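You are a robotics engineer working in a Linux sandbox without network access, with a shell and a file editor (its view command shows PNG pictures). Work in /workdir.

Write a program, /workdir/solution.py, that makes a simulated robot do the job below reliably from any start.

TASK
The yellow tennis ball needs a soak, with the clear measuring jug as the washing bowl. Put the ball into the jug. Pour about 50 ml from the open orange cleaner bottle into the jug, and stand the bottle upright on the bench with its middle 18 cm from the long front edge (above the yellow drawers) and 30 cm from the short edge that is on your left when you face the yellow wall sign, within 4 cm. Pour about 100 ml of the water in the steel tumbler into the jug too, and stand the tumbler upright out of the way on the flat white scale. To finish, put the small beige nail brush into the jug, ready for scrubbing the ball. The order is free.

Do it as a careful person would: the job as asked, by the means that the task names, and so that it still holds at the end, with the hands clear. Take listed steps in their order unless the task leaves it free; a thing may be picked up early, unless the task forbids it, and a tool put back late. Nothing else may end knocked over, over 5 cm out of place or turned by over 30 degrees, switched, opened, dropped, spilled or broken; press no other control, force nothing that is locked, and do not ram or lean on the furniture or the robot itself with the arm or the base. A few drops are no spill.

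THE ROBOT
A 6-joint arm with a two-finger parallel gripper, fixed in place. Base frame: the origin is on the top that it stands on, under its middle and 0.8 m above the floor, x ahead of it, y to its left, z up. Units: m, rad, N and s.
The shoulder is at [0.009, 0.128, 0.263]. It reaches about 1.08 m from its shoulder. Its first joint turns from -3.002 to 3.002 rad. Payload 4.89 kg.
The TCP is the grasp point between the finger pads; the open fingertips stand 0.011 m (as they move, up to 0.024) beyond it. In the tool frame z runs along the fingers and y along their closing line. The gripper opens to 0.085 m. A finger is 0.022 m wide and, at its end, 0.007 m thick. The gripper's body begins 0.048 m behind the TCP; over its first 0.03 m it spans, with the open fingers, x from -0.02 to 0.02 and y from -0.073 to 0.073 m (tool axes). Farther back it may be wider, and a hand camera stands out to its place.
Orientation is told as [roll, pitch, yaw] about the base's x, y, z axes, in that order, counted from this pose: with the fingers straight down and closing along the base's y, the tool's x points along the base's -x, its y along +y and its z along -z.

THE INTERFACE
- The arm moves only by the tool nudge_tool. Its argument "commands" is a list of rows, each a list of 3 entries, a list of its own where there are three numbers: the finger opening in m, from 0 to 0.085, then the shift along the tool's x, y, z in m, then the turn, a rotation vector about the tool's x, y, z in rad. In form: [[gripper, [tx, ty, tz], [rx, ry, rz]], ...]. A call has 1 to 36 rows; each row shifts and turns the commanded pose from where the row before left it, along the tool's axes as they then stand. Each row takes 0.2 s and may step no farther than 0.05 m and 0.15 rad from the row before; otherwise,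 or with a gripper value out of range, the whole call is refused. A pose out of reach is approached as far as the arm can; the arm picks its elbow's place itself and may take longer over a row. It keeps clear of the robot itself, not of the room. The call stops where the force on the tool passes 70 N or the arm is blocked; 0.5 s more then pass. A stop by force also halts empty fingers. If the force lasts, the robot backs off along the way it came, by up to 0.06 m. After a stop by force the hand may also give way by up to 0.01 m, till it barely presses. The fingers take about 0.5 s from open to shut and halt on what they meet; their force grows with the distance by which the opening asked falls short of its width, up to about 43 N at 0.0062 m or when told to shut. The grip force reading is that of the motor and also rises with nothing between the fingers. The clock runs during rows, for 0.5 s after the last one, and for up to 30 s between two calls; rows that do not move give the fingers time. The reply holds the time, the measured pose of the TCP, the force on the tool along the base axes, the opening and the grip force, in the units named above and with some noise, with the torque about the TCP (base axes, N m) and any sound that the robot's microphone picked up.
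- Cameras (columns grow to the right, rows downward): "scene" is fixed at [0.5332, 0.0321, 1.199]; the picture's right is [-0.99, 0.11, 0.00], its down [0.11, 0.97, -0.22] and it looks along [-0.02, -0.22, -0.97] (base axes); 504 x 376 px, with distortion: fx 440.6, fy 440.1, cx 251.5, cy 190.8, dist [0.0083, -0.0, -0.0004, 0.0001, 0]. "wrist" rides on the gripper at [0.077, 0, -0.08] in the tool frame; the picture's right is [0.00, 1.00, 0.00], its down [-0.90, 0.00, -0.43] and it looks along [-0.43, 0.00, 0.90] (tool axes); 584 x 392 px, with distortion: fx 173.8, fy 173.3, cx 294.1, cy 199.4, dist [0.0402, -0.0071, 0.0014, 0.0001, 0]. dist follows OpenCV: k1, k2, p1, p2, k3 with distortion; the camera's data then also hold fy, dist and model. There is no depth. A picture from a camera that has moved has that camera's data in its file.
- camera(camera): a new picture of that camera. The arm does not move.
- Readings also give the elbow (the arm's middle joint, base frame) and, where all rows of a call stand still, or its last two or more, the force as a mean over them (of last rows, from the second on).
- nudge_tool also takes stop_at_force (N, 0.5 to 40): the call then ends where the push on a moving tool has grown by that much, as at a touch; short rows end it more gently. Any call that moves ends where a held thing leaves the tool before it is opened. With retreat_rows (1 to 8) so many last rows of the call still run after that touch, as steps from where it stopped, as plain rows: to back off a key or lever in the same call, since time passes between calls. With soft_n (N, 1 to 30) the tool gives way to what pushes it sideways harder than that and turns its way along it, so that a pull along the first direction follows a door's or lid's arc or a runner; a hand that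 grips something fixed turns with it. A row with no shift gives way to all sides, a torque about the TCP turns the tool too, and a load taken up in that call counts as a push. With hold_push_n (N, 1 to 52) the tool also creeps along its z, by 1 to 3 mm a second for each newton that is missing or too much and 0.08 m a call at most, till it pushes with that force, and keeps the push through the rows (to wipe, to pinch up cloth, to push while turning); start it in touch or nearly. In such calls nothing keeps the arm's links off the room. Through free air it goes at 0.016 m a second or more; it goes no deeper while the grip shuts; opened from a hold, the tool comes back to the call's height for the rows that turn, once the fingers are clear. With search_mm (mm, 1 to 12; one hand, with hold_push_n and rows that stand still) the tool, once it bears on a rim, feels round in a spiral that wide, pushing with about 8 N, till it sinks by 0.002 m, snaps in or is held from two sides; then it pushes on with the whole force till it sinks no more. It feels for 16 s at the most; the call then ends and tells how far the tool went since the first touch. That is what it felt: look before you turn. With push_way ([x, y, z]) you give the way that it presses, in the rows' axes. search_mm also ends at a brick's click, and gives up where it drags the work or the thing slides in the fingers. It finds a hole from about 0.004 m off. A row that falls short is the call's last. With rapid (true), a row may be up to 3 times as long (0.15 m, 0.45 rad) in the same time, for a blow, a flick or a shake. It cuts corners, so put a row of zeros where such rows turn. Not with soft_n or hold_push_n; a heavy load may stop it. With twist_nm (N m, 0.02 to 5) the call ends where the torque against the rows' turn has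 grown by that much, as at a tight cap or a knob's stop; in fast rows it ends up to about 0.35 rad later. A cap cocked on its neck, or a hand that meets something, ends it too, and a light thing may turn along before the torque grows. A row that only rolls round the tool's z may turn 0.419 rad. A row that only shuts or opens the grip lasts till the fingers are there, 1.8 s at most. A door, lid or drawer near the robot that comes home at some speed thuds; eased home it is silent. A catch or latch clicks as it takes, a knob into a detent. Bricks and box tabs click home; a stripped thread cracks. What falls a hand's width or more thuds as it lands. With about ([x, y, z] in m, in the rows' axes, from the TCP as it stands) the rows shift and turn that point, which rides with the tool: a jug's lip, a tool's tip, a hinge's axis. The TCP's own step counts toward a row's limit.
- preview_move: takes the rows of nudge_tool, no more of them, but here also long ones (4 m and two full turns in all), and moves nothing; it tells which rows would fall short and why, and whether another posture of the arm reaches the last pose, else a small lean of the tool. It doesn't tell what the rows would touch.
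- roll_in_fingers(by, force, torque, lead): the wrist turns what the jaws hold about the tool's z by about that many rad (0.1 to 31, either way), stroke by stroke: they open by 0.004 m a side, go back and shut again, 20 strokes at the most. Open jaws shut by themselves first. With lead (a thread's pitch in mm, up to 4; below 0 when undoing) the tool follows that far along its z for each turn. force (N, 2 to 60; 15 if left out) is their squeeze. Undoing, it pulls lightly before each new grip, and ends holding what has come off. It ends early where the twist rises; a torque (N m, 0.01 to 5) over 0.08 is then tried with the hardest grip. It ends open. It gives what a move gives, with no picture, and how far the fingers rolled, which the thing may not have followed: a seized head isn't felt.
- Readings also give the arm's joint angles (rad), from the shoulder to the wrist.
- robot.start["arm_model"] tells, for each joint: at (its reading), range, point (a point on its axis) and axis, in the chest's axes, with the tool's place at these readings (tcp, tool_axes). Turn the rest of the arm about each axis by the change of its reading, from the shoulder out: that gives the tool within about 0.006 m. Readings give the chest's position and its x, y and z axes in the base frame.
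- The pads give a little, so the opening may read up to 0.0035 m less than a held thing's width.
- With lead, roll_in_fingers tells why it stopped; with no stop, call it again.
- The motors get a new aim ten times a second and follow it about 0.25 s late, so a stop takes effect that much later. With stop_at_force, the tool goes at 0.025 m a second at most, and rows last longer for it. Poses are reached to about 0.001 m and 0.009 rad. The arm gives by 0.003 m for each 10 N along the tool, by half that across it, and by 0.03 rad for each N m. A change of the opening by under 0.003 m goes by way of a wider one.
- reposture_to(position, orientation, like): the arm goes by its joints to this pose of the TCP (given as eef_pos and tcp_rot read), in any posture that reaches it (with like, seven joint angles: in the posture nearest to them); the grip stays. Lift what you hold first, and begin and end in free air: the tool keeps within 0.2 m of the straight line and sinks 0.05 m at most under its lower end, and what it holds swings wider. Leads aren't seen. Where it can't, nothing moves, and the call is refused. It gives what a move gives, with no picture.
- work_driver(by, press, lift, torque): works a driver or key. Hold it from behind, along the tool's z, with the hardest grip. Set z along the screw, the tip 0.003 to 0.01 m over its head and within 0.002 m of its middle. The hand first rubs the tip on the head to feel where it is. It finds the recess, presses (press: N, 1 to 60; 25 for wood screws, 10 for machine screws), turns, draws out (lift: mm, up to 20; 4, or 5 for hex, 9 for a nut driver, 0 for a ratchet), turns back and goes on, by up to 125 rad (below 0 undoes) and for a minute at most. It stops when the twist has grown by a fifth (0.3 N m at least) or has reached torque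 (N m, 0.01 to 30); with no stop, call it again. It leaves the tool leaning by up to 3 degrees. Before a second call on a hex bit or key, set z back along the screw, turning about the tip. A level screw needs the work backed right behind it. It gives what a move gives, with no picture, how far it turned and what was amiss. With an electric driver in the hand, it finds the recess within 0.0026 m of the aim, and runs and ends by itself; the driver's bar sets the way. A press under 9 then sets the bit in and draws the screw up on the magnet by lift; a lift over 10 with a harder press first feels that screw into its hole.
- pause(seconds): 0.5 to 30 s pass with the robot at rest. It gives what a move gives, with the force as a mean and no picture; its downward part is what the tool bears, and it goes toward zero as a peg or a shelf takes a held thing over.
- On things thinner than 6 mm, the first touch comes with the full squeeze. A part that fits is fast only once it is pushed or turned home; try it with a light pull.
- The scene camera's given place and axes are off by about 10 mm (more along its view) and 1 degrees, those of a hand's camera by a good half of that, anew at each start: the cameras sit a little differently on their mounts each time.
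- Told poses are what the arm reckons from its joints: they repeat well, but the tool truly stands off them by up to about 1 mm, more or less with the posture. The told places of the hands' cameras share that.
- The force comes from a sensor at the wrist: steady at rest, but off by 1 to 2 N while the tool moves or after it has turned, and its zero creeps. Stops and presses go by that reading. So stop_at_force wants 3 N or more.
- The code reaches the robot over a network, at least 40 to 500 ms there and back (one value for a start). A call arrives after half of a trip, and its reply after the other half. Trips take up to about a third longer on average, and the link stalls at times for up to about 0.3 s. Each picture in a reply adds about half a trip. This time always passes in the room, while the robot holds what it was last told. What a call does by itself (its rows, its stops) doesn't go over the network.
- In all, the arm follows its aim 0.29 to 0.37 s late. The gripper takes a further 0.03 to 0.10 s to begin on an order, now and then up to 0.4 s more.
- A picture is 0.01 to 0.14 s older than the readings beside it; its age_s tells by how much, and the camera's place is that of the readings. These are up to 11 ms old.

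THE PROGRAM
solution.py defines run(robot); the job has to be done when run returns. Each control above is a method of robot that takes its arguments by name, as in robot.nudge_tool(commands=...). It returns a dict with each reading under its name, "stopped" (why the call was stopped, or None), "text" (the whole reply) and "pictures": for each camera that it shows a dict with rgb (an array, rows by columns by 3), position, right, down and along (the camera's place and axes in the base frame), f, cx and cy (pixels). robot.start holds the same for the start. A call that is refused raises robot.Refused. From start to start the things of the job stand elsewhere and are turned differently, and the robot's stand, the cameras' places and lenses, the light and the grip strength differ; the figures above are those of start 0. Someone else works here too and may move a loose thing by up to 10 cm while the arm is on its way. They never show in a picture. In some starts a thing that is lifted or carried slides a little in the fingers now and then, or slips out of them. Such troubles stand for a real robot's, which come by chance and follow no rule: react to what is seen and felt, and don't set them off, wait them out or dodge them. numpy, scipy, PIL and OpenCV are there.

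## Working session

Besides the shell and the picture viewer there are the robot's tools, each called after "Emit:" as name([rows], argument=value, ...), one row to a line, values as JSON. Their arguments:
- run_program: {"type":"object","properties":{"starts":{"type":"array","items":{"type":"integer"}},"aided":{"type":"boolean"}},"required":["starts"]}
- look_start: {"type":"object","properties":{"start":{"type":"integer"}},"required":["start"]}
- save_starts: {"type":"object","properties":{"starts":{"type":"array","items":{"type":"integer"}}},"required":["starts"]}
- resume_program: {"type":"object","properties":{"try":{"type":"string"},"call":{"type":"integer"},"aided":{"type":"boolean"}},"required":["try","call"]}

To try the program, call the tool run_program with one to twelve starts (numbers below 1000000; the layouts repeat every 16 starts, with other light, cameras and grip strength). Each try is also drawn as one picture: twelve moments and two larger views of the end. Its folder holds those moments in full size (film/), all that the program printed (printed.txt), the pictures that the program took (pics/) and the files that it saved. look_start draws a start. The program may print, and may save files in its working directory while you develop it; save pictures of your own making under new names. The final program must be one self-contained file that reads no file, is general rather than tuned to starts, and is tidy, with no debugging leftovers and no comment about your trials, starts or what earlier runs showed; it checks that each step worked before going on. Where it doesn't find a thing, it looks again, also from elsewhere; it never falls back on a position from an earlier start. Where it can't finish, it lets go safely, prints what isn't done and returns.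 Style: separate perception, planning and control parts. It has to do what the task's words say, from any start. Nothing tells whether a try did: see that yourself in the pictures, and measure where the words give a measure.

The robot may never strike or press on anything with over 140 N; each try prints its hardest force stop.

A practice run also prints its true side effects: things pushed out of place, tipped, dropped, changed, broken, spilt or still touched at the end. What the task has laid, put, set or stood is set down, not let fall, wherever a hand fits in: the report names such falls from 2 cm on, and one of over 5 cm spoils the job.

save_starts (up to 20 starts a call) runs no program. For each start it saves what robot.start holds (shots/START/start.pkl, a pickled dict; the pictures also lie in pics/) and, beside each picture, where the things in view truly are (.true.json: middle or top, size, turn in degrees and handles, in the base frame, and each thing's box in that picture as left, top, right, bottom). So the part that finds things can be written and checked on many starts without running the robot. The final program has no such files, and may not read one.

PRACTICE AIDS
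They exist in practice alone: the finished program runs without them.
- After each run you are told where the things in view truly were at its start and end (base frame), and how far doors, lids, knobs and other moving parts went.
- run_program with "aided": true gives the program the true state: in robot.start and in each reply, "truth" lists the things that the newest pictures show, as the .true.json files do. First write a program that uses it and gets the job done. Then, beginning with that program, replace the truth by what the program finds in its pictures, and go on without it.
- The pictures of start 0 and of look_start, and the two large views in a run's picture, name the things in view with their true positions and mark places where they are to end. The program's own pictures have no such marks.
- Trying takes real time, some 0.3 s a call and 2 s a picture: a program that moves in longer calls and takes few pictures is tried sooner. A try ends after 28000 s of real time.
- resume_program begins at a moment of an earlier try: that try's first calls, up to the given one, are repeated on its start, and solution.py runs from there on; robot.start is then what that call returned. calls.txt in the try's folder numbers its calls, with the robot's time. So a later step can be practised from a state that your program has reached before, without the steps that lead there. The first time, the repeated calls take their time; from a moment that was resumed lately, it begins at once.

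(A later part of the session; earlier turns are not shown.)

```bash
cd /workdir && cat build.sh && wc -l src/*.py && grep -n "387\|bottle_keeps" src/*.py
```

```text
#!/bin/sh
cd /workdir; cat src/[a-y]_*.py "$@" > solution.py; python3 -c "import ast;ast.parse(open('solution.py').read())"
   136 src/a_geom.py
   146 src/b_view.py
   185 src/c_bench.py
   315 src/d_things.py
   251 src/e_held.py
   541 src/g_plan.py
   163 src/h_ctrl.py
   157 src/j_scout.py
   324 src/k_job.py
  2218 total
src/g_plan.py:424:def bottle_keeps(tilt):
src/g_plan.py:425:    return 387 - 31 * (tilt / DEG - 92)
src/g_plan.py:452:               bottle_keeps, 0.3, 386, 30, (90, 102), (50, 56, 62, 76, 82, 83, 84, 85, 86),
```

```bash
cd /workdir && cat src/g_plan.py
```

```text
# ======================================================================================
# Planning
# ======================================================================================

MAP_STEP = 0.005
ROOMY = 0.04  # more clearance than this makes no pose better
TIGHT = 0.008  # with less clearance than this the hand goes slowly
LINK_RADIUS, TRUNK_RADIUS = 0.06, 0.11
FOREARM_RADIUS, FOREARM_GUARD = 0.04, 0.069  # the arm keeps its gripper outside the guard
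ROBOT_PLATE = np.array([[x, y, z] for x in (-0.25, 0.13) for y in (-0.24, 0.14) for z in (0, 0.11)])
MAST, MAST_GUARD = np.array([-0.115, -0.175]), 0.11  # the mast that stands on the robot's plate
CAMERA_BODY = np.array([[x, y, z] for x in (0.03, 0.102) for y in (-0.023, 0.023)
                        for z in (-0.108, -0.075)])
APPROACH = (0.2, 0.14, 0.09, 0.045)  # the hand looks at a thing from these distances
LIFT = 0.17
EASY_LEAN = 35 * DEG  # up to this lean the hand can take any heading


@dataclass(frozen=True)
class Posture:
    joints: np.ndarray
    links: np.ndarray  # points on the middle line of the forearm and the wrist
    forearm: np.ndarray  # those of them that a sharply bent hand can meet, set closely
    trunk: np.ndarray  # points on the middle line of the column and the upper arm


class Kinematics:
    """Closed-form postures of the arm, with the elbow up."""

    def __init__(self, start):
        model = start["arm_model"]
        points = np.array(model["point"]) + start["chest position"]
        axes = np.array(model["axis"])
        self.pivot = points[0]
        self.upper_arm = np.linalg.norm(np.cross(points[3] - points[1], axes[1]))
        self.forearm = np.linalg.norm(np.cross(points[4] - points[3], axes[1]))
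        self.side_offset = (points[5] - points[0]) @ axes[1]
        self.wrist_link = abs((points[6] - points[5]) @ axes[5])
        self.hand_length = (np.add(model["tcp"], start["chest position"]) - points[5]) @ axes[6]
        self.ranges = np.array(model["range"])[[0, 1, 3, 4, 5, 6]] + [0.08, -0.08]
        self.ranges[2] = 0.4, 2.73  # keeps the elbow from stretching and from folding

    def solve(self, pose):
        """The posture for a hand pose, or None if it is out of reach."""
        axes = pose.axes
        along = axes[:, 2]
        wrist = pose.position - self.hand_length * along - self.pivot
        radius = math.hypot(wrist[0], wrist[1])
        if radius < self.side_offset + 0.05:
            return None
        base = bearing(wrist) - math.asin(self.side_offset / radius)
        out, side = level(base), level(base + math.pi / 2)
        bend = math.acos(side @ along)
        back = side * math.cos(bend) - along
        pitch = math.atan2(back @ out, back[2])
        link = out * math.cos(pitch) - UP * math.sin(pitch)
        knuckle = wrist - self.wrist_link * link
        r, z = knuckle @ out, knuckle[2]
        cosine = (r * r + z * z - self.upper_arm ** 2 - self.forearm ** 2) / (
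            2 * self.upper_arm * self.forearm)
        if abs(cosine) > 1 or r < 0.08:
            return None
        elbow = math.acos(cosine)
        shoulder = math.atan2(r, z) - math.atan2(self.forearm * math.sin(elbow),
                                                 self.upper_arm + self.forearm * cosine)
        roll = math.atan2(axes[:, 0] @ np.cross(link, along), -axes[:, 0] @ link)
        joints = np.array([base, shoulder, elbow, shoulder + elbow - pitch, bend, roll])
        if (joints < self.ranges[:, 0]).any() or (joints > self.ranges[:, 1]).any():
            return None
        chain = [self.upper_arm * (out * math.sin(shoulder) + UP * math.cos(shoulder)),
                 out * r + UP * z, knuckle, wrist, wrist + 0.09 * along]
        upper_arm = np.linspace(0, chain[0], 11) + self.side_offset * side
        links = np.linspace(chain[:-1], chain[1:], 7).reshape(-1, 3)
        moving = np.vstack([upper_arm, np.linspace(upper_arm[-1], chain[0], 5), links])
        if np.linalg.norm((self.pivot + moving)[:, :2] - MAST, axis=1).min() < MAST_GUARD:
            return None
        forearm = np.linspace(chain[:2], chain[1:3], 20).reshape(-1, 3)
        trunk = np.vstack([np.linspace(-self.pivot[2] * UP, 0.05 * UP, 8), upper_arm])
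        return Posture(joints, *(self.pivot + points for points in (links, forearm, trunk)))

    def unwound(self, pose):
        """The same pose with the heading that the last joint reaches without passing its stop."""
        wrist = pose.position - self.hand_length * pose.axes[:, 2] - self.pivot
        radius = max(math.hypot(wrist[0], wrist[1]), self.side_offset)
        base = bearing(wrist) - math.asin(self.side_offset / radius)
        return replace(pose, heading=base + (pose.heading - base) % math.tau)


def surface_points(hulls, spacing=0.012):
    """A thinned-out cloud of the corners of convex bodies and of the lines between them."""
    points = []
    for hull in hulls:
        count = min(int(np.linalg.norm(np.ptp(hull, axis=0)) / spacing) + 2, 12)
        few = hull[::1 + len(hull) // 40]
        points += [hull, np.linspace(few[:, None], few[None, :], count).reshape(-1, 3)]
    points = np.vstack(points)
    return points[np.unique(np.round(points / spacing), axis=0, return_index=True)[1]]


class Solid:
    """A convex body that tells a lower bound of the distance to it."""

    def __init__(self, corners):
        self.faces = np.unique(spatial.ConvexHull(corners).equations.round(4), axis=0)
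        self.centre = corners.mean(0)
        self.radius = np.linalg.norm(corners - self.centre, axis=1).max()

    def distances(self, points):
        ways = np.linalg.norm(points - self.centre, axis=1) - self.radius
        near = ways < 0.1
        ways[near] = (points[near] @ self.faces[:, :3].T + self.faces[:, 3]).max(1)
        return ways


def solids_of(thing):
    hulls = thing.hulls()
    if thing.kind is JUG:
        hulls.append(thing.to_base(np.vstack([JUG_HANDLE + [0.004, y, 0] for y in (-0.012, 0.012)]
                                             + [[[-0.072, 0, JUG_HEIGHT]]])))
    return [Solid(hull) for hull in hulls]


class Room:
    """All that the arm has to keep clear of: walls, clutter and the things of the job."""

    def __init__(self, bench, heights, things):
        self.bench = bench
        self.solids = {}
        self.plate = Solid(ROBOT_PLATE)
        cells = bench.cells(MAP_STEP).reshape(-1, 3) + 0.016 * UP
        known = self.plate.distances(cells) < 0.015
        for thing in things:
            self.note(thing)
            margin = 0.025 if thing.kind in GRIPS else 0.012
            known |= self.solids[thing.kind][0].distances(cells) < margin
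        heights = np.where(known.reshape(heights.shape), 0, heights)
        heights = ndimage.grey_closing(ndimage.grey_opening(heights, 3), 6)
        levels = np.arange(0, TALLEST_CLUTTER + 0.06, MAP_STEP)
        free = levels >= 1.1 * heights[..., None]
        self.field = MAP_STEP * np.where(free, ndimage.distance_transform_edt(free) - 0.5,
                                         0.5 - ndimage.distance_transform_edt(~free))

    def note(self, thing):
        self.solids[thing.kind] = solids_of(thing)

    def forget(self, kind):
        self.solids.pop(kind, None)

    def distances(self, points, ignore=()):
        """How far these points are from the nearest obstacle, the bench top aside."""
        along, across = self.bench.from_left(points), self.bench.from_front(points)
        index = np.array([along, across, points[:, 2]]) / MAP_STEP
        inside = np.clip(index, 0, np.array(self.field.shape)[:, None] - 1)
        mapped = ndimage.map_coordinates(self.field, inside, order=1)
        beyond = np.linalg.norm(index - inside, axis=0) * MAP_STEP
        ways = [np.where(beyond > 0, np.hypot(mapped, beyond), mapped),
                along, BENCH_DEPTH - 0.02 - across, self.plate.distances(points)]
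        ways += [solid.distances(points) for kind, solids in self.solids.items()
                 if kind not in ignore for solid in solids]
        return np.min(ways, axis=0)


@dataclass(frozen=True)
class Stance:
    """One way for the hand to stand to a thing that it takes. Angles are in degrees here."""
    lean: float
    cant: float = 0.0
    short: float = 0.0  # how far the grasp point stays short of the thing's axis
    skew: float = 0.0  # how far the shutting fingers have to turn the thing
    cost: float = 0.0


def stances(leans, cants=(0,), shorts=(0.0,), skews=(0,)):
    """All combinations, which cost the more the less plain they are."""
    return tuple(Stance(lean, cant, short, skew,
                        2e-4 * lean + 7e-4 * (abs(cant) + abs(skew)) + 0.3 * abs(short))
                 for lean, cant, short, skew in product(leans, cants, shorts, skews))


@dataclass(frozen=True)
class Grip:
    """How a kind of thing is taken."""
    height: float  # of the grasp point
    opening: float  # on the way in and out
    squeeze: float  # the opening that is asked while it is held
    widths: tuple  # the opening that is read while it is held
    stances: tuple
    last_resorts: tuple = ()  # stances for fully open fingers, where the others have no room


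# A vessel is not poured with less lean than in its first stance, since it would swing in the grip.
GRIPS = {
    BOTTLE: Grip(0.148, FULL_OPENING, 0.0, (0.052, 0.067),
                 (Stance(58, short=0.003), Stance(61, short=0.002),
                  Stance(64, short=0.002, cost=0.01), Stance(52, short=0.01, cost=0.055),
                  *(Stance(52, short=0.01, skew=skew, cost=0.06) for skew in (16, -16)))),
    TUMBLER: Grip(0.077, FULL_OPENING, 0.0, (0.056, 0.074), (Stance(35),)),
    BALL: Grip(0.035, FULL_OPENING, 0.042, (0.044, 0.067), stances((0, 15, 30, 45))),
    BRUSH: Grip(0.032, 0.056, 0.0, (0.028, 0.046),
                stances((0, 15, 30, 45, 58), (0, 12, -12, 24, -24), (0.0, 0.02, -0.02)),
                stances((0, 30, 45, 58), (0, 12, -12), (0.0, 0.02), (16, -16, 32, -32))),
}


def line(start, goal, pivot=np.zeros(3)):
    """Poses that take a point of the tool along a straight line while the hand turns evenly."""
    ends = [np.append(pose.to_base(pivot), pose.angles) for pose in (start, goal)]
    count = int((np.abs(ends[1] - ends[0]) / [0.02, 0.02, 0.02, 0.1, 0.05, 0.05]).max()) + 2
    return [Pose.putting(pivot, row[:3], *row[3:]) for row in np.linspace(*ends, count)]


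def swing(start, goal, pivot):
    """Poses that swing round the arm's first joint from one pose to another."""
    ends = [np.array([bearing(p.position - pivot), distance(p.position, pivot), p.position[2],
                      *p.angles]) for p in (start, goal)]
    count = int((np.abs(ends[1] - ends[0]) / [0.04, 0.025, 0.025, 0.12, 0.1, 0.1]).max()) + 2
    return [Pose(at_height(pivot + radius * level(angle), z), *angles)
            for angle, radius, z, *angles in np.linspace(*ends, count)]


class Planner:
    """Chooses hand poses and routes that are in reach and keep clear of the room."""

    HEADINGS = np.arange(0, 360, 10) * DEG

    def __init__(self, kinematics, room, camera):
        self.kinematics, self.room = kinematics, room
        self.camera = camera  # its place in the tool frame
        self.gripper = surface_points(hand_hulls(FULL_OPENING))
        self.shunned = []  # poses that the hand did not get to

    @staticmethod
    def body(opening, load=None):
        """Points of the hand and of what it holds, in the tool frame."""
        return surface_points(hand_hulls(opening) + [CAMERA_BODY] + (load.hulls() if load else []))

    def meets_forearm(self, forearm, body):
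        return (spatial.distance.cdist(forearm, self.gripper).min() < FOREARM_GUARD
                or spatial.distance.cdist(forearm, body).min() < FOREARM_RADIUS)

    def clearance(self, poses, body, ignore=(), enough=-1.0):
        """The least clearance over some poses; -1 where one is out of reach or under enough.

        An elbow that is nearly stretched or folded counts as little clearance.
        """
        least = 1.0
        for pose in poses:
            posture = self.kinematics.solve(pose)
            if posture is None:
                return -1.0
            points = pose.to_base(body)
            off_trunk = spatial.distance.cdist(points, posture.trunk).min() - TRUNK_RADIUS
            if off_trunk < 0 or self.meets_forearm(pose.to_tool(posture.forearm), body):
                return -1.0
            least = min(least, self.room.distances(points, ignore).min(), off_trunk + 0.015,
                        self.room.distances(posture.links).min() - LINK_RADIUS,
                        posture.links[:, 2].min() - LINK_RADIUS,
                        0.15 * (posture.joints[2] - 0.3), 0.5 * (2.74 - posture.joints[2]))
            if least < enough:
                return -1.0
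        return least

    def best(self, options, body, ignore, what):
        """The best of some (poses, cost) options: the roomiest, with its cost taken off."""
        rooms, worths = [-0.008, 0.015, ROOMY], [-0.054, 0.015, ROOMY]
        winner, top = None, -1.0
        options = [(poses, cost + 0.1 * self.setbacks(poses)) for poses, cost in options]
        for poses, cost in sorted(options, key=lambda option: option[1]):
            if ROOMY - cost <= top:
                break
            room = self.clearance(poses, body, ignore, np.interp(top + cost, worths, rooms))
            if room > -1 and np.interp(room, rooms, worths) - cost > top:
                winner, top = poses, np.interp(room, rooms, worths) - cost
        if winner is None:
            raise NoRoom(f"there is no room to {what}")
        return winner

    def setbacks(self, poses):
        """How often the hand has failed to get to a pose like one of these."""
        return sum(any(distance(pose.position, other.position) < 0.06
                       and np.abs(wrap(pose.angles - other.angles)).max() < 14 * DEG
                       for pose in poses) for other in self.shunned)

    def effort(self, pose, now):
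        """A small cost for turning the hand far and for ending near the last joint's stop."""
        pose = self.kinematics.unwound(pose)
        from_stop = abs(wrap(pose.heading - bearing(pose.position - self.kinematics.pivot) + 0.2))
        return 0.002 * abs(pose.heading - now.heading) + 0.01 * max(0.5 - from_stop, 0)

    def route(self, start, goal, body):
        """Paths that lead up, across and down, at the lowest height that is roomy."""
        if self.clearance([start], body) == -1:
            better = self.escape(start, body)
            return [line(start, better)] + self.route(better, goal, body)
        goal = self.kinematics.unwound(goal)
        at_ends = min(self.clearance([pose], body) for pose in (start, goal))
        found, top = None, min(0.005, at_ends - 0.005)
        for z in np.arange(min(start.position[2], goal.position[2]), 0.6, 0.03):
            first, last = start.raised_to(z), goal.raised_to(z)
            up, down = line(start, first), line(last, goal)
            if self.clearance(up + down, body) < min(0.01, at_ends - 0.003):
                break
            for across in self.crossings(first, last):
                room = self.clearance(across, body, enough=top)
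                if room > max(top, -1) and self.unbroken(across):
                    found, top = [up, across, down], room
                    if top >= ROOMY:
                        return found
        if found is None:
            self.shunned.append(goal)
            raise NoWay("there is no free way for the hand")
        return found

    def escape(self, start, body):
        """A pose well in reach that is near to one at the edge of it."""
        outward = level(bearing(start.position - self.kinematics.pivot))
        options = [([replace(start.shifted(way * outward + rise * UP), lean=start.lean + lean,
                             heading=start.heading + spin)],
                    0.3 * (abs(way) + rise) + 0.05 * (abs(lean) + abs(spin)))
                   for way, rise, lean, spin in product((0, -0.03, 0.03, -0.08, 0.08), (0, 0.04),
                                                        (0, -0.15, 0.15), (0, -0.2, 0.2))]
        return self.best(options, body, (), "move on")[0]

    def crossings(self, first, last):
        """A plain swing, and swings by way of a distance and a lean that let the hand turn."""
        pivot = self.kinematics.pivot
        z = max(first.position[2], last.position[2])
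        inner = [replace(pose, position=at_height(
            pivot + 0.5 * level(bearing(pose.position - pivot)), z)) for pose in (first, last)]
        turned = [Pose(pose.position, *other.angles) for pose, other in zip(inner, inner[::-1])]
        eased = [[replace(pose, lean=min(pose.lean, EASY_LEAN)) for pose in poses]
                 for poses in ((first, last), inner)]
        for stops in ([], turned[:1], turned[1:], inner, *eased):
            poses = [first, *stops, last]
            yield [first] + [pose for a, b in zip(poses, poses[1:])
                             for pose in swing(a, b, pivot)[1:]]

    def unbroken(self, path):
        rolls = [self.kinematics.solve(pose).joints[-1] for pose in path]
        return np.abs(np.diff(rolls)).max() < 1

    def look(self, spot, targets, view, now, load):
        """The pose that puts the camera at a spot and shows it most of the target points."""
        leans = np.array([12, 25, 38] if load else [0, 12, 25, 38]) * DEG
        options = []
        for heading, lean in product(self.HEADINGS[::2], leans):
            pose = Pose.putting(CAMERA_IN_TOOL, spot, heading, lean)
            seen = view.sees(view.from_tool(pose.to_tool(targets)))
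            options.append(([pose], 0.05 * (1 - seen.mean()) + self.effort(pose, now)))
        return self.best(options, self.body(FULL_OPENING, load), (), "look from there")[0]

    @staticmethod
    def ways_in(pose, cost):
        """Options that lead to a pose: the pose, the points of its approach, and a lift."""
        for slope, share in product({min(pose.lean, EASY_LEAN), pose.lean / 3}, (1.0, 0.7)):
            poses = [pose.backed_off(share * way, slope) for way in (0,) + APPROACH + (0.02,)]
            poses += [pose.shifted(rise * UP) for rise in (0.05, 0.1, LIFT)]
            yield poses, cost + 0.015 * (min(pose.lean, EASY_LEAN) - slope) + 0.02 * (1 - share)

    def taking(self, thing, heading, stance):
        height = GRIPS[thing.kind].height + 2e-4 * abs(stance.cant)
        place = thing.foot + height * UP - stance.short * level(heading)
        return self.kinematics.unwound(
            Pose(place, heading + stance.skew * DEG, stance.lean * DEG, stance.cant * DEG))

    def cost_of(self, stance, kind):
        """What a stance costs; the bottle is best held so that the camera sees well into it."""
        if kind is not BOTTLE:
            return stance.cost
        thing = Thing(kind, np.zeros(3))
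        slant = neck_slant(Load.taken(thing, self.taking(thing, 0.0, stance)), self.camera)
        return max(stance.cost, np.interp(slant / DEG, (30, 39, 44, 52), (0.04, 0.005, 0, 0.03)))

    def grasp(self, thing, now):
        """A grasp, the shifts from it to the points of its approach, and the opening for it."""
        grip = GRIPS[thing.kind]
        with suppress(NoRoom):
            return self.grasp_among(grip.stances, grip.opening, thing, now)
        return self.grasp_among(grip.last_resorts, FULL_OPENING, thing, now)

    def grasp_among(self, choice, opening, thing, now):
        headings = (thing.yaw, thing.yaw + math.pi) if thing.kind.turns else self.HEADINGS
        options = []
        for heading, stance in product(headings, choice):
            pose = self.taking(thing, heading, stance)
            options += self.ways_in(pose, self.cost_of(stance, thing.kind) + self.effort(pose, now))
        grasp, *way = self.best(options, self.body(opening), [thing.kind],
                                f"take the {thing.kind.name}")
        return grasp, [pose.position - grasp.position for pose in way[:len(APPROACH)]], opening

    def set_down(self, load, goal, now, support):
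        """The pose that stands a load at or near a goal, and the shift that clears the hand.

        It favours the headings at which the thing can be taken again in its best stance.
        """
        grip, options = GRIPS[load.kind], []
        empty = self.body(grip.opening)
        stance = min(grip.stances, key=partial(self.cost_of, kind=load.kind))
        for heading in self.HEADINGS:
            again = self.taking(Thing(load.kind, goal), heading, stance)
            awkward = all(self.clearance(poses, empty, [support], 0.015) < 0
                          for poses, _ in self.ways_in(again, 0))
            for shift in [np.zeros(3), *ring(0.018, 0, 6)]:
                pose = self.kinematics.unwound(load.standing(goal + shift, heading))
                options += self.ways_in(pose, 0.03 * awkward + self.effort(pose, now)
                                        + 1.5 * np.linalg.norm(shift))
        pose, clear, *_ = self.best(options, self.body(FULL_OPENING, load), [support],
                                    f"stand the {load.kind.name}")
        return pose, clear.position - pose.position

    def release(self, load, jug, now):
        """The pose that holds a load as deep in the jug as the hand's knuckles let it."""
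        middle = np.vstack(load.hulls()).mean(0) * [1, 0, 0]
        place = at_height(jug.foot, JUG_HEIGHT - 0.012)
        options = []
        for heading in self.HEADINGS:
            pose = self.kinematics.unwound(Pose.putting(middle, place, heading, 0.0))
            options.append(([pose, pose.shifted(0.12 * UP)], self.effort(pose, now)))
        return self.best(options, self.body(FULL_OPENING), [JUG], "reach into the jug")[0]


def bottle_keeps(tilt):
    return 387 - 31 * (tilt / DEG - 92)


def tumbler_keeps(tilt):
    return water_under(TUMBLER_HEIGHT - tumbler_bore(TUMBLER_HEIGHT) * math.tan(tilt), tilt) + 6


@dataclass(frozen=True, eq=False)
class Dose:
    """What is poured from a vessel, and how. Tilts are in degrees here."""
    liquid: str
    amount: float
    tolerance: float
    vessel: Kind
    lip: np.ndarray
    in_hand: object  # (View, Load) -> (the load as it is seen, how much is in it)
    keeps: object  # a tilt in rad -> how much stays in the vessel however long it is held so
    share: float  # how much of the rest runs out in one go
    usual_fill: float
    reserve: float  # the first go stays this much short, and later ones less and less
    tilts: tuple  # the range in which it pours
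    way_down: tuple  # the tilts at which the hand stops to look
    way_back: tuple  # the same after a go; at the first of them the liquid runs back and settles
    waits: tuple  # in s, between the pictures while the liquid runs out


CLEANER = Dose("cleaner", 50, 4, BOTTLE, np.array([BOTTLE_MOUTH, 0, BOTTLE_LIP]), bottle_in_hand,
               bottle_keeps, 0.3, 386, 30, (90, 102), (50, 56, 62, 76, 82, 83, 84, 85, 86),
               (78, 83, 84, 85, 86, 87), (1.5, 2, 3, 4, 6, 8))
WATER = Dose("water", 100, 7, TUMBLER, np.array([TUMBLER_RIM, 0, TUMBLER_HEIGHT]), tumbler_in_hand,
             tumbler_keeps, 1.0, 155, 0, (45, 80), (10, 24, 34), (36, 30, 24), (1.5, 1.5, 2))


class Account:
    """Keeps count of what has run out of a vessel, and tells how far to tilt it for the rest."""

    GOES = 8

    def __init__(self, dose):
        self.dose = dose
        self.full = self.left = self.aim = dose.usual_fill
        self.gauged = False  # whether the pictures have shown what is left
        self.goes = 0
        self.surplus = 0.0  # how much more stays in the vessel than its tilt lets expect

    @property
    def poured(self):
        return self.full - self.left

    def left_after(self, tilt):
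        spare = self.left - self.dose.keeps(tilt) - self.surplus
        return self.left - self.dose.share * max(spare, 0)

    def before_go(self, amounts):
        """Enters the amounts that the pictures of a new grip show, if there are any."""
        self.gauged = bool(amounts)
        self.left = np.median(amounts + [self.left])
        if not self.goes:
            self.full = self.left

    def next_tilt(self):
        dose = self.dose
        if self.goes == self.GOES:
            raise Failure(f"too little {dose.liquid} runs out")
        self.goes += 1
        reserve = dose.reserve * min(1 - self.poured / dose.amount, 1) ** 2
        self.aim = self.full - dose.amount + reserve
        return min(np.linspace(*dose.tilts, 200) * DEG,
                   key=lambda tilt: abs(self.left_after(tilt) - self.aim))

    def after_go(self, tilt, amounts):
        """Enters what the pictures show after a tilt. Without them, the go has met its aim."""
        self.gauged = bool(amounts)
        expected = self.left_after(tilt)
        if amounts:
            self.left = np.median(amounts + [expected])
            # A miss is put down partly to chance, the more so where little of the rest runs out.
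            self.surplus += (self.left - expected) / math.sqrt(self.dose.share)
        else:
            self.left = min(self.aim, expected)


class Pour:
    """The hand poses that tilt a held vessel about its lip, just above the jug."""

    GAP = 0.02

    def __init__(self, dose, jug, heading):
        self.dose, self.jug, self.heading = dose, jug, heading
        self.own_points = surface_points(dose.vessel.hulls + [dose.lip[None]])
        self.hand_points = surface_points(hand_hulls(0.065))

    def pose(self, load, tilt):
        spot = at_height(self.jug.foot - 0.012 * level(self.heading), 0)
        pose = Pose.putting(load.to_tool(self.dose.lip), spot, self.heading,
                            load.upright_lean - tilt)
        points = pose.to_base(np.vstack([load.to_tool(self.own_points), self.hand_points]))
        beyond_rim = np.linalg.norm((points - self.jug.foot)[:, :2], axis=1) - JUG_RIM - 0.04
        needed = JUG_HEIGHT + self.GAP - np.clip(beyond_rim, 0, 0.02) - points[:, 2]
        return pose.shifted(needed.max() * UP)

    def path(self, load, now, tilt):
        first = load.upright_lean - now.lean
        tilts = np.linspace(first, tilt, int(abs(tilt - first) / (2 * DEG)) + 2)
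        return [now] + [self.pose(load, between) for between in tilts[1:]]

    @classmethod
    def plan(cls, planner, dose, load, jug, now):
        """Chooses the side to pour from, with room to spare for a vessel that sags in the grip."""
        pour = cls(dose, jug, 0.0)
        options = []
        for pour.heading in planner.HEADINGS:
            poses = [pour.pose(load, tilt) for tilt in np.linspace(0, dose.tilts[1] + 4, 7) * DEG]
            options.append((poses, planner.effort(poses[0], now)))
        poses = planner.best(options, planner.body(0.065, load), [JUG], "pour")
        pour.heading = planner.kinematics.unwound(poses[0]).heading
        return pour
```

```bash
cd /workdir && cp -r src tmp/src_048 && sed -i 's|return 387 - 31 \* (tilt / DEG - 92)|return 379 - 29 * (tilt / DEG - 92)|' src/g_plan.py && grep -n -A1 "def bottle_keeps" src/g_plan.py && cat tmp/t_ctl.py | head -80; cat src/k_job.py
```

```text
424:def bottle_keeps(tilt):
425-    return 379 - 29 * (tilt / DEG - 92)
import glob,numpy as np,sys
def ns(d):
    n={}
    for f in sorted(glob.glob(d+'/[a-y]_*.py')): exec(compile(open(f).read(),f,'exec'),n)
    return n
OLD,NEW=ns('/workdir/tmp/src_038'),ns('/workdir/src'); DEG=np.pi/180
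def sim(N,rng,bias,gain=None,blind=False,power=.3):
    dose=N['CLEANER']; a=N['Account'](dose); V=386.; off=rng.normal()*2; b=bias()
    read=lambda:[] if blind else list(V+off+rng.normal()*2+rng.normal(size=5)*3)
    a.before_go(read())
    while a.poured<dose.amount-dose.tolerance and a.goes<8:
        t=a.next_tilt()/DEG+rng.normal()*.18; h=max(V-(310.7-31*(t-94.5))-b,0)
        V-=max(.3*h*(h/52)**power+rng.normal()*1.8,0); s=a.surplus; a.after_go((t-.2)*DEG,read())
        if gain: a.surplus=s+gain*(a.surplus-s)
    return 386-V,a.goes
for name,N,kw in (('old',OLD,{}),('new',NEW,{}),('new blind',NEW,dict(blind=True))):
    s='%-10s'%name
    for bn,bias in (('usual',lambda:rng.standard_t(5)*9),('+1.5deg',lambda:46),('-1.5deg',lambda:-46)):
        rng=np.random.default_rng(0); R=np.array([sim(N,rng,bias,**kw) for _ in range(500)])
        s+=' | %s mean %.1f sd %.1f >10: %.1f%% goes %.1f'%(bn,R[:,0].mean(),R[:,0].std(),100*(abs(R[:,0]-50)>10).mean(),R[:,1].mean())
    print(s,flush=True)


# ======================================================================================
# The job: its steps
# ======================================================================================

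BOTTLE_FROM_LEFT, BOTTLE_FROM_FRONT = 0.30, 0.18
NEAR_GOAL = 0.027
TRIES, NEW_GRIPS = 8, 3


class Job:
    """Each step can begin again after a mishap, and returns once its result has been checked."""

    def __init__(self, robot):
        self.hand = Hand(robot, Kinematics(robot.start))
        self.scout = Scout(self.hand)
        self.accounts = {dose: Account(dose) for dose in (CLEANER, WATER)}
        self.first_grip = None  # how the load lay in the fingers when it was taken
        self.new_grips = Counter()

    @property
    def planner(self):
        return self.scout.planner

    # ---- taking and letting go ---------------------------------------------------------

    def take(self, kind):
        hand = self.hand
        if hand.holds(kind):
            return
        self.put_back()
        grasp, approach, opening = self.planner.grasp(self.scout.where(kind), hand.pose)
        hand.opening = opening
        hand.travel(grasp.shifted(approach[0]), self.planner)
        try:
            self.close_in(kind, grasp, approach)
        except Mishap:
            hand.set_opening(opening)
            hand.move(grasp.shifted(approach[0]), GENTLE)
            raise
        hand.load = Load.taken(self.scout.things[kind], hand.pose)
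        self.track(standing=True)
        self.first_grip = hand.load
        self.scout.room.forget(kind)
        hand.move(hand.pose.shifted(0.02 * UP), CREEP)
        hand.move(hand.pose.shifted((LIFT - 0.02) * UP), GENTLE)

    def close_in(self, kind, grasp, approach):
        """Goes in step by step, aiming anew by a picture at each, and shuts the fingers."""
        hand, grip, first = self.hand, GRIPS[kind], self.scout.things[kind]
        for shift in approach[1:] + [np.zeros(3)]:
            self.scout.watch(kind)
            thing = self.scout.things[kind]
            aim = replace(grasp, position=thing.to_base(first.to_own(grasp.position)),
                          heading=grasp.heading + thing.yaw - first.yaw)
            if hand.move(aim.shifted(shift), GENTLE, touch=7):
                if np.linalg.norm(hand.position - aim.position) > 0.007:
                    self.scout.in_doubt.add(kind)
                    raise Mishap(f"the hand touched something on its way to the {kind.name}")
                hand.move(hand.pose.shifted(0.1 * approach[-1]), CREEP)
        hand.set_opening(grip.squeeze)
        if not grip.widths[0] < hand.width < grip.widths[1]:
            self.scout.in_doubt.add(kind)
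            raise Mishap(f"the fingers missed the {kind.name}")

    def track(self, view=None, standing=False):
        """Sees how a held vessel lies in the fingers. Gives how much is in it, if that shows."""
        hand = self.hand
        for dose in (CLEANER, WATER):
            if hand.holds(dose.vessel) and not hand.barely_holds():
                load, amount = dose.in_hand(view or hand.look(), hand.load, standing)
                hand.load = load or hand.load.out_of_sight()
                return amount
        return None

    def ask_new_grip(self, reason):
        """Has the load taken anew, unless that has been done often enough."""
        kind = self.hand.load.kind
        if self.new_grips[kind] < NEW_GRIPS or self.hand.barely_holds():
            self.new_grips[kind] += 1
            raise Sagged(reason)

    def check_grip(self):
        load, first = self.hand.load, self.first_grip
        if first.upright_lean < (GRIPS[load.kind].stances[0].lean - 3) * DEG:
            self.ask_new_grip(f"the {load.kind.name} has to be turned before it can be poured")
        if (load.slack or np.linalg.norm(load.grasp_point - first.grasp_point) > 0.012
                or abs(load.upright_lean - first.upright_lean) > 12 * DEG):
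            self.ask_new_grip(f"the {load.kind.name} has slid in the fingers")

    def set_down(self, goal, support=None):
        """Lowers the held thing until it is felt to stand, and lets go of it."""
        hand, kind = self.hand, self.hand.load.kind
        pose, clear = self.planner.set_down(hand.load, goal, hand.pose, support)
        place = pose.to_base(hand.load.foot)
        hand.travel(pose.shifted(LIFT * UP), self.planner)
        for height in (0.09, 0.05, 0.04):
            self.track()
            pose = hand.load.standing(place, pose.heading)
            hand.move(pose.shifted((height + hand.load.slack) * UP), GENTLE)
        if self.feel_down(pose) > 0.04 + hand.load.slack:
            self.scout.in_doubt.update([support] if support else [])
            raise Blocked(f"the {kind.name} was not felt to stand", pose)
        hand.load = None
        hand.set_opening(GRIPS[kind].opening)
        self.scout.note(Thing(kind, place, pose.heading))
        hand.move(hand.pose.shifted(clear), GENTLE)

    def feel_down(self, pose):
        """How far above a pose the load comes to bear twice in a row; endless if it does not."""
        last = math.inf
        for _ in range(6):
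            if not self.hand.move(pose.shifted(-0.03 * UP), FEEL, touch=3.5):
                break
            above = self.hand.position[2] - pose.position[2]
            if abs(above - last) < 0.004:
                return above
            last = above
        return math.inf

    def put_back(self):
        """Frees the hand by standing what it holds where that was taken from."""
        if self.hand.load:
            self.set_down(self.scout.things[self.hand.load.kind].foot, None)

    # ---- pouring -----------------------------------------------------------------------

    def tilt(self, pour, tilt, pace=GENTLE):
        self.hand.follow(pour.path(self.hand.load, self.hand.pose, tilt), pace)

    def stop_at(self, pour, tilt):
        """The view at a tilt, and a list of the amount that it shows, if it shows one."""
        self.tilt(pour, tilt * DEG)
        view = self.hand.look()
        amount = self.track(view)
        return view, [] if amount is None else [amount]

    def lead_in(self, pour):
        """Tilts to just short of pouring, with an eye on grip and jug. Gives the amounts seen."""
        scout, dose = self.scout, pour.dose
        amounts, sightings = [], 0
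        for tilt in dose.way_down:
            view, amount = self.stop_at(pour, tilt)
            amounts += amount
            self.check_grip()
            sightings += scout.watch(JUG, view)
            pour.jug = scout.things[JUG]
        if not sightings and not scout.false_alarms[JUG]:
            scout.in_doubt.add(JUG)
            raise Mishap("the jug is out of sight")
        if not amounts:
            self.ask_new_grip(f"the {dose.liquid} does not show in the {dose.vessel.name}")
        return amounts

    def let_run(self, pour, tilt):
        """Keeps the vessel at a tilt, even if it sags in the grip, while the liquid runs out."""
        hand = self.hand
        self.tilt(pour, tilt - 8 * DEG)
        self.track()
        self.check_grip()
        self.tilt(pour, tilt, CREEP)
        for seconds in pour.dose.waits:
            if hand.load.tilt(hand.axes) < tilt - 0.5 * DEG:
                self.tilt(pour, tilt, CREEP)
            hand.wait(seconds)
            self.track()

    def gauge(self, pour):
        """The amounts that the vessel shows after a go; none if they do not agree."""
        for _ in range(2):
            self.tilt(pour, pour.dose.way_back[0] * DEG)
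            self.hand.wait(3)
            amounts = [amount for tilt in pour.dose.way_back
                       for amount in self.stop_at(pour, tilt)[1]]
            if len(amounts) > 1 and np.median(np.abs(amounts - np.median(amounts))) < 7:
                return amounts
        return []

    def measure_out(self, pour):
        """Pours, gauges what is left, and tops up until the dose is out."""
        hand, dose, account = self.hand, pour.dose, self.accounts[pour.dose]
        account.before_go(self.lead_in(pour))
        while account.poured < dose.amount - dose.tolerance:
            self.let_run(pour, account.next_tilt())
            steepest = hand.axes
            amounts = self.gauge(pour)
            account.after_go(hand.load.tilt(steepest), amounts)
            if not amounts:
                self.ask_new_grip(f"the {dose.liquid} cannot be gauged")

    # ---- the steps ---------------------------------------------------------------------

    def pour(self, dose):
        hand = self.hand
        self.scout.where(JUG)
        self.take(dose.vessel)
        self.track()
        self.check_grip()
        pour = Pour.plan(self.planner, dose, hand.load, self.scout.where(JUG), hand.pose)
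        hand.travel(pour.pose(hand.load, 0).shifted(0.04 * UP), self.planner)
        self.track()
        self.check_grip()
        hand.move(pour.pose(hand.load, 0), GENTLE)
        try:
            self.measure_out(pour)
        finally:
            if hand.load:
                self.tilt(pour, 0)
        account = self.accounts[dose]
        print(f"Poured about {account.poured:.0f} ml of {dose.liquid}, as "
              + ("gauged." if account.gauged else "reckoned from the tilt alone."))
        if account.poured > dose.amount + 3 * dose.tolerance:
            raise Failure(f"too much {dose.liquid} ran out")

    def goal_of(self, kind):
        """Where a vessel is to stand, and the thing that it stands on."""
        if kind is BOTTLE:
            return self.scout.bench.point(BOTTLE_FROM_LEFT, BOTTLE_FROM_FRONT), None
        return self.scout.where(SCALE).to_base(SCALE_PAN), SCALE

    def at_goal(self, kind):
        return (not self.hand.holds(kind)
                and distance(self.scout.where(kind).foot, self.goal_of(kind)[0]) < NEAR_GOAL)

    def stand(self, kind):
        scout, support = self.scout, self.goal_of(kind)[1]
        if not self.at_goal(kind):
            self.take(kind)
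            if support:
                scout.visit(support, 0.35)
            self.set_down(*self.goal_of(kind))
        view = scout.visit(kind, 0.45).view
        if support:
            scout.watch(support, view)
        if not self.at_goal(kind):
            raise Mishap(f"the {kind.name} stands off its place")

    def see_cleaner(self):
        if not self.scout.shows_in_jug(cleaner_likeness, 0.005):
            raise Failure("no cleaner shows in the jug")

    def put_in_jug(self, kind):
        hand, scout = self.hand, self.scout
        if kind in scout.in_doubt and scout.shows_in_jug(kind.likeness, 0.06):
            return
        self.take(kind)
        pose = self.planner.release(hand.load, scout.where(JUG), hand.pose)
        hand.travel(pose.shifted(0.12 * UP), self.planner)
        for height in (0.06, 0.0):
            before = scout.things[JUG].foot
            scout.watch(JUG)
            pose = pose.shifted(scout.things[JUG].foot - before)
            if hand.move(pose.shifted(height * UP), GENTLE, touch=4):
                break
        if hand.position[2] > pose.position[2] + 0.015:
            hand.move(pose.shifted(0.12 * UP), GENTLE)
            scout.in_doubt.add(JUG)
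            raise Sagged(f"the {kind.name} did not go into the jug's mouth")
        hand.load = None
        hand.set_opening(0.072 if kind is BALL else 0.048, 3)
        scout.lose(kind, pose.position)
        hand.move(pose.shifted(0.12 * UP), GENTLE)
        if not scout.shows_in_jug(kind.likeness, 0.06):
            raise Mishap(f"the {kind.name} does not show in the jug")

    # ---- the whole ---------------------------------------------------------------------

    def recover(self, mishap):
        """Gets the hand into free air again."""
        hand = self.hand
        if isinstance(mishap, Slipped):
            hand.set_opening(GRIPS[mishap.kind].opening)
            self.scout.lose(mishap.kind, hand.position)
        if isinstance(mishap, Blocked) and self.planner:
            self.planner.shunned.append(mishap.goal)
        if isinstance(mishap, (Slipped, Blocked, Sagged)):
            hand.move(hand.pose.raised_to(0.3), GENTLE)
            hand.wait(2)
        if isinstance(mishap, Sagged):
            self.put_back()

    def persist(self, step, *arguments):
        """Does a step, anew after each mishap. Gives the reason if it stays undone."""
        self.scout.false_alarms.clear()
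        mishap = None
        for _ in range(TRIES):
            try:
                if mishap:
                    self.recover(mishap)
                step(*arguments)
                return None
            except Mishap as new_mishap:
                mishap = new_mishap
                print(f"Trying again, since {mishap}.")
            except Failure as failure:
                return failure
        return mishap

    def run(self):
        failure = self.persist(self.scout.survey)
        if failure:
            print(f"Nothing is done, since {failure}.")
            return
        steps = (("pour the cleaner", self.pour, CLEANER),
                 ("stand the bottle", self.stand, BOTTLE),
                 ("see the cleaner in the jug", self.see_cleaner),
                 ("pour the water", self.pour, WATER),
                 ("stand the tumbler", self.stand, TUMBLER),
                 ("put the ball in", self.put_in_jug, BALL),
                 ("put the brush in", self.put_in_jug, BRUSH),
                 ("stand the bottle", self.stand, BOTTLE),
                 ("stand the tumbler", self.stand, TUMBLER),
                 ("free the hand", self.put_back))
        outcomes = {name: self.persist(*step) for name, *step in steps}
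        for name, failure in outcomes.items():
            if failure:
                print(f"Not done: {name}, since {failure}.")
        if not any(outcomes.values()):
            print("The job is done.")


def run(robot):
    Job(robot).run()
```

```bash
cd /workdir && timeout 300 python3 tmp/t_ctl.py; awk 'length>100' src/*.py; ./build.sh; md5sum solution.py; cp solution.py tmp/final_049.py; cp -r src tmp/src_049
```

```text
old        | usual mean 51.8 sd 4.9 >10: 6.0% goes 3.4 | +1.5deg mean 50.5 sd 4.6 >10: 3.4% goes 5.6 | -1.5deg mean 60.6 sd 5.6 >10: 56.8% goes 2.0
new        | usual mean 48.5 sd 3.6 >10: 1.2% goes 3.9 | +1.5deg mean 48.5 sd 3.8 >10: 1.4% goes 5.1 | -1.5deg mean 49.9 sd 4.0 >10: 0.4% goes 2.3
new blind  | usual mean 44.5 sd 9.1 >10: 32.8% goes 3.0 | +1.5deg mean 12.9 sd 3.1 >10: 100.0% goes 3.0 | -1.5deg mean 81.3 sd 3.5 >10: 100.0% goes 3.0
2c0f3774067ba53391f8599eea29afdc  solution.py
```

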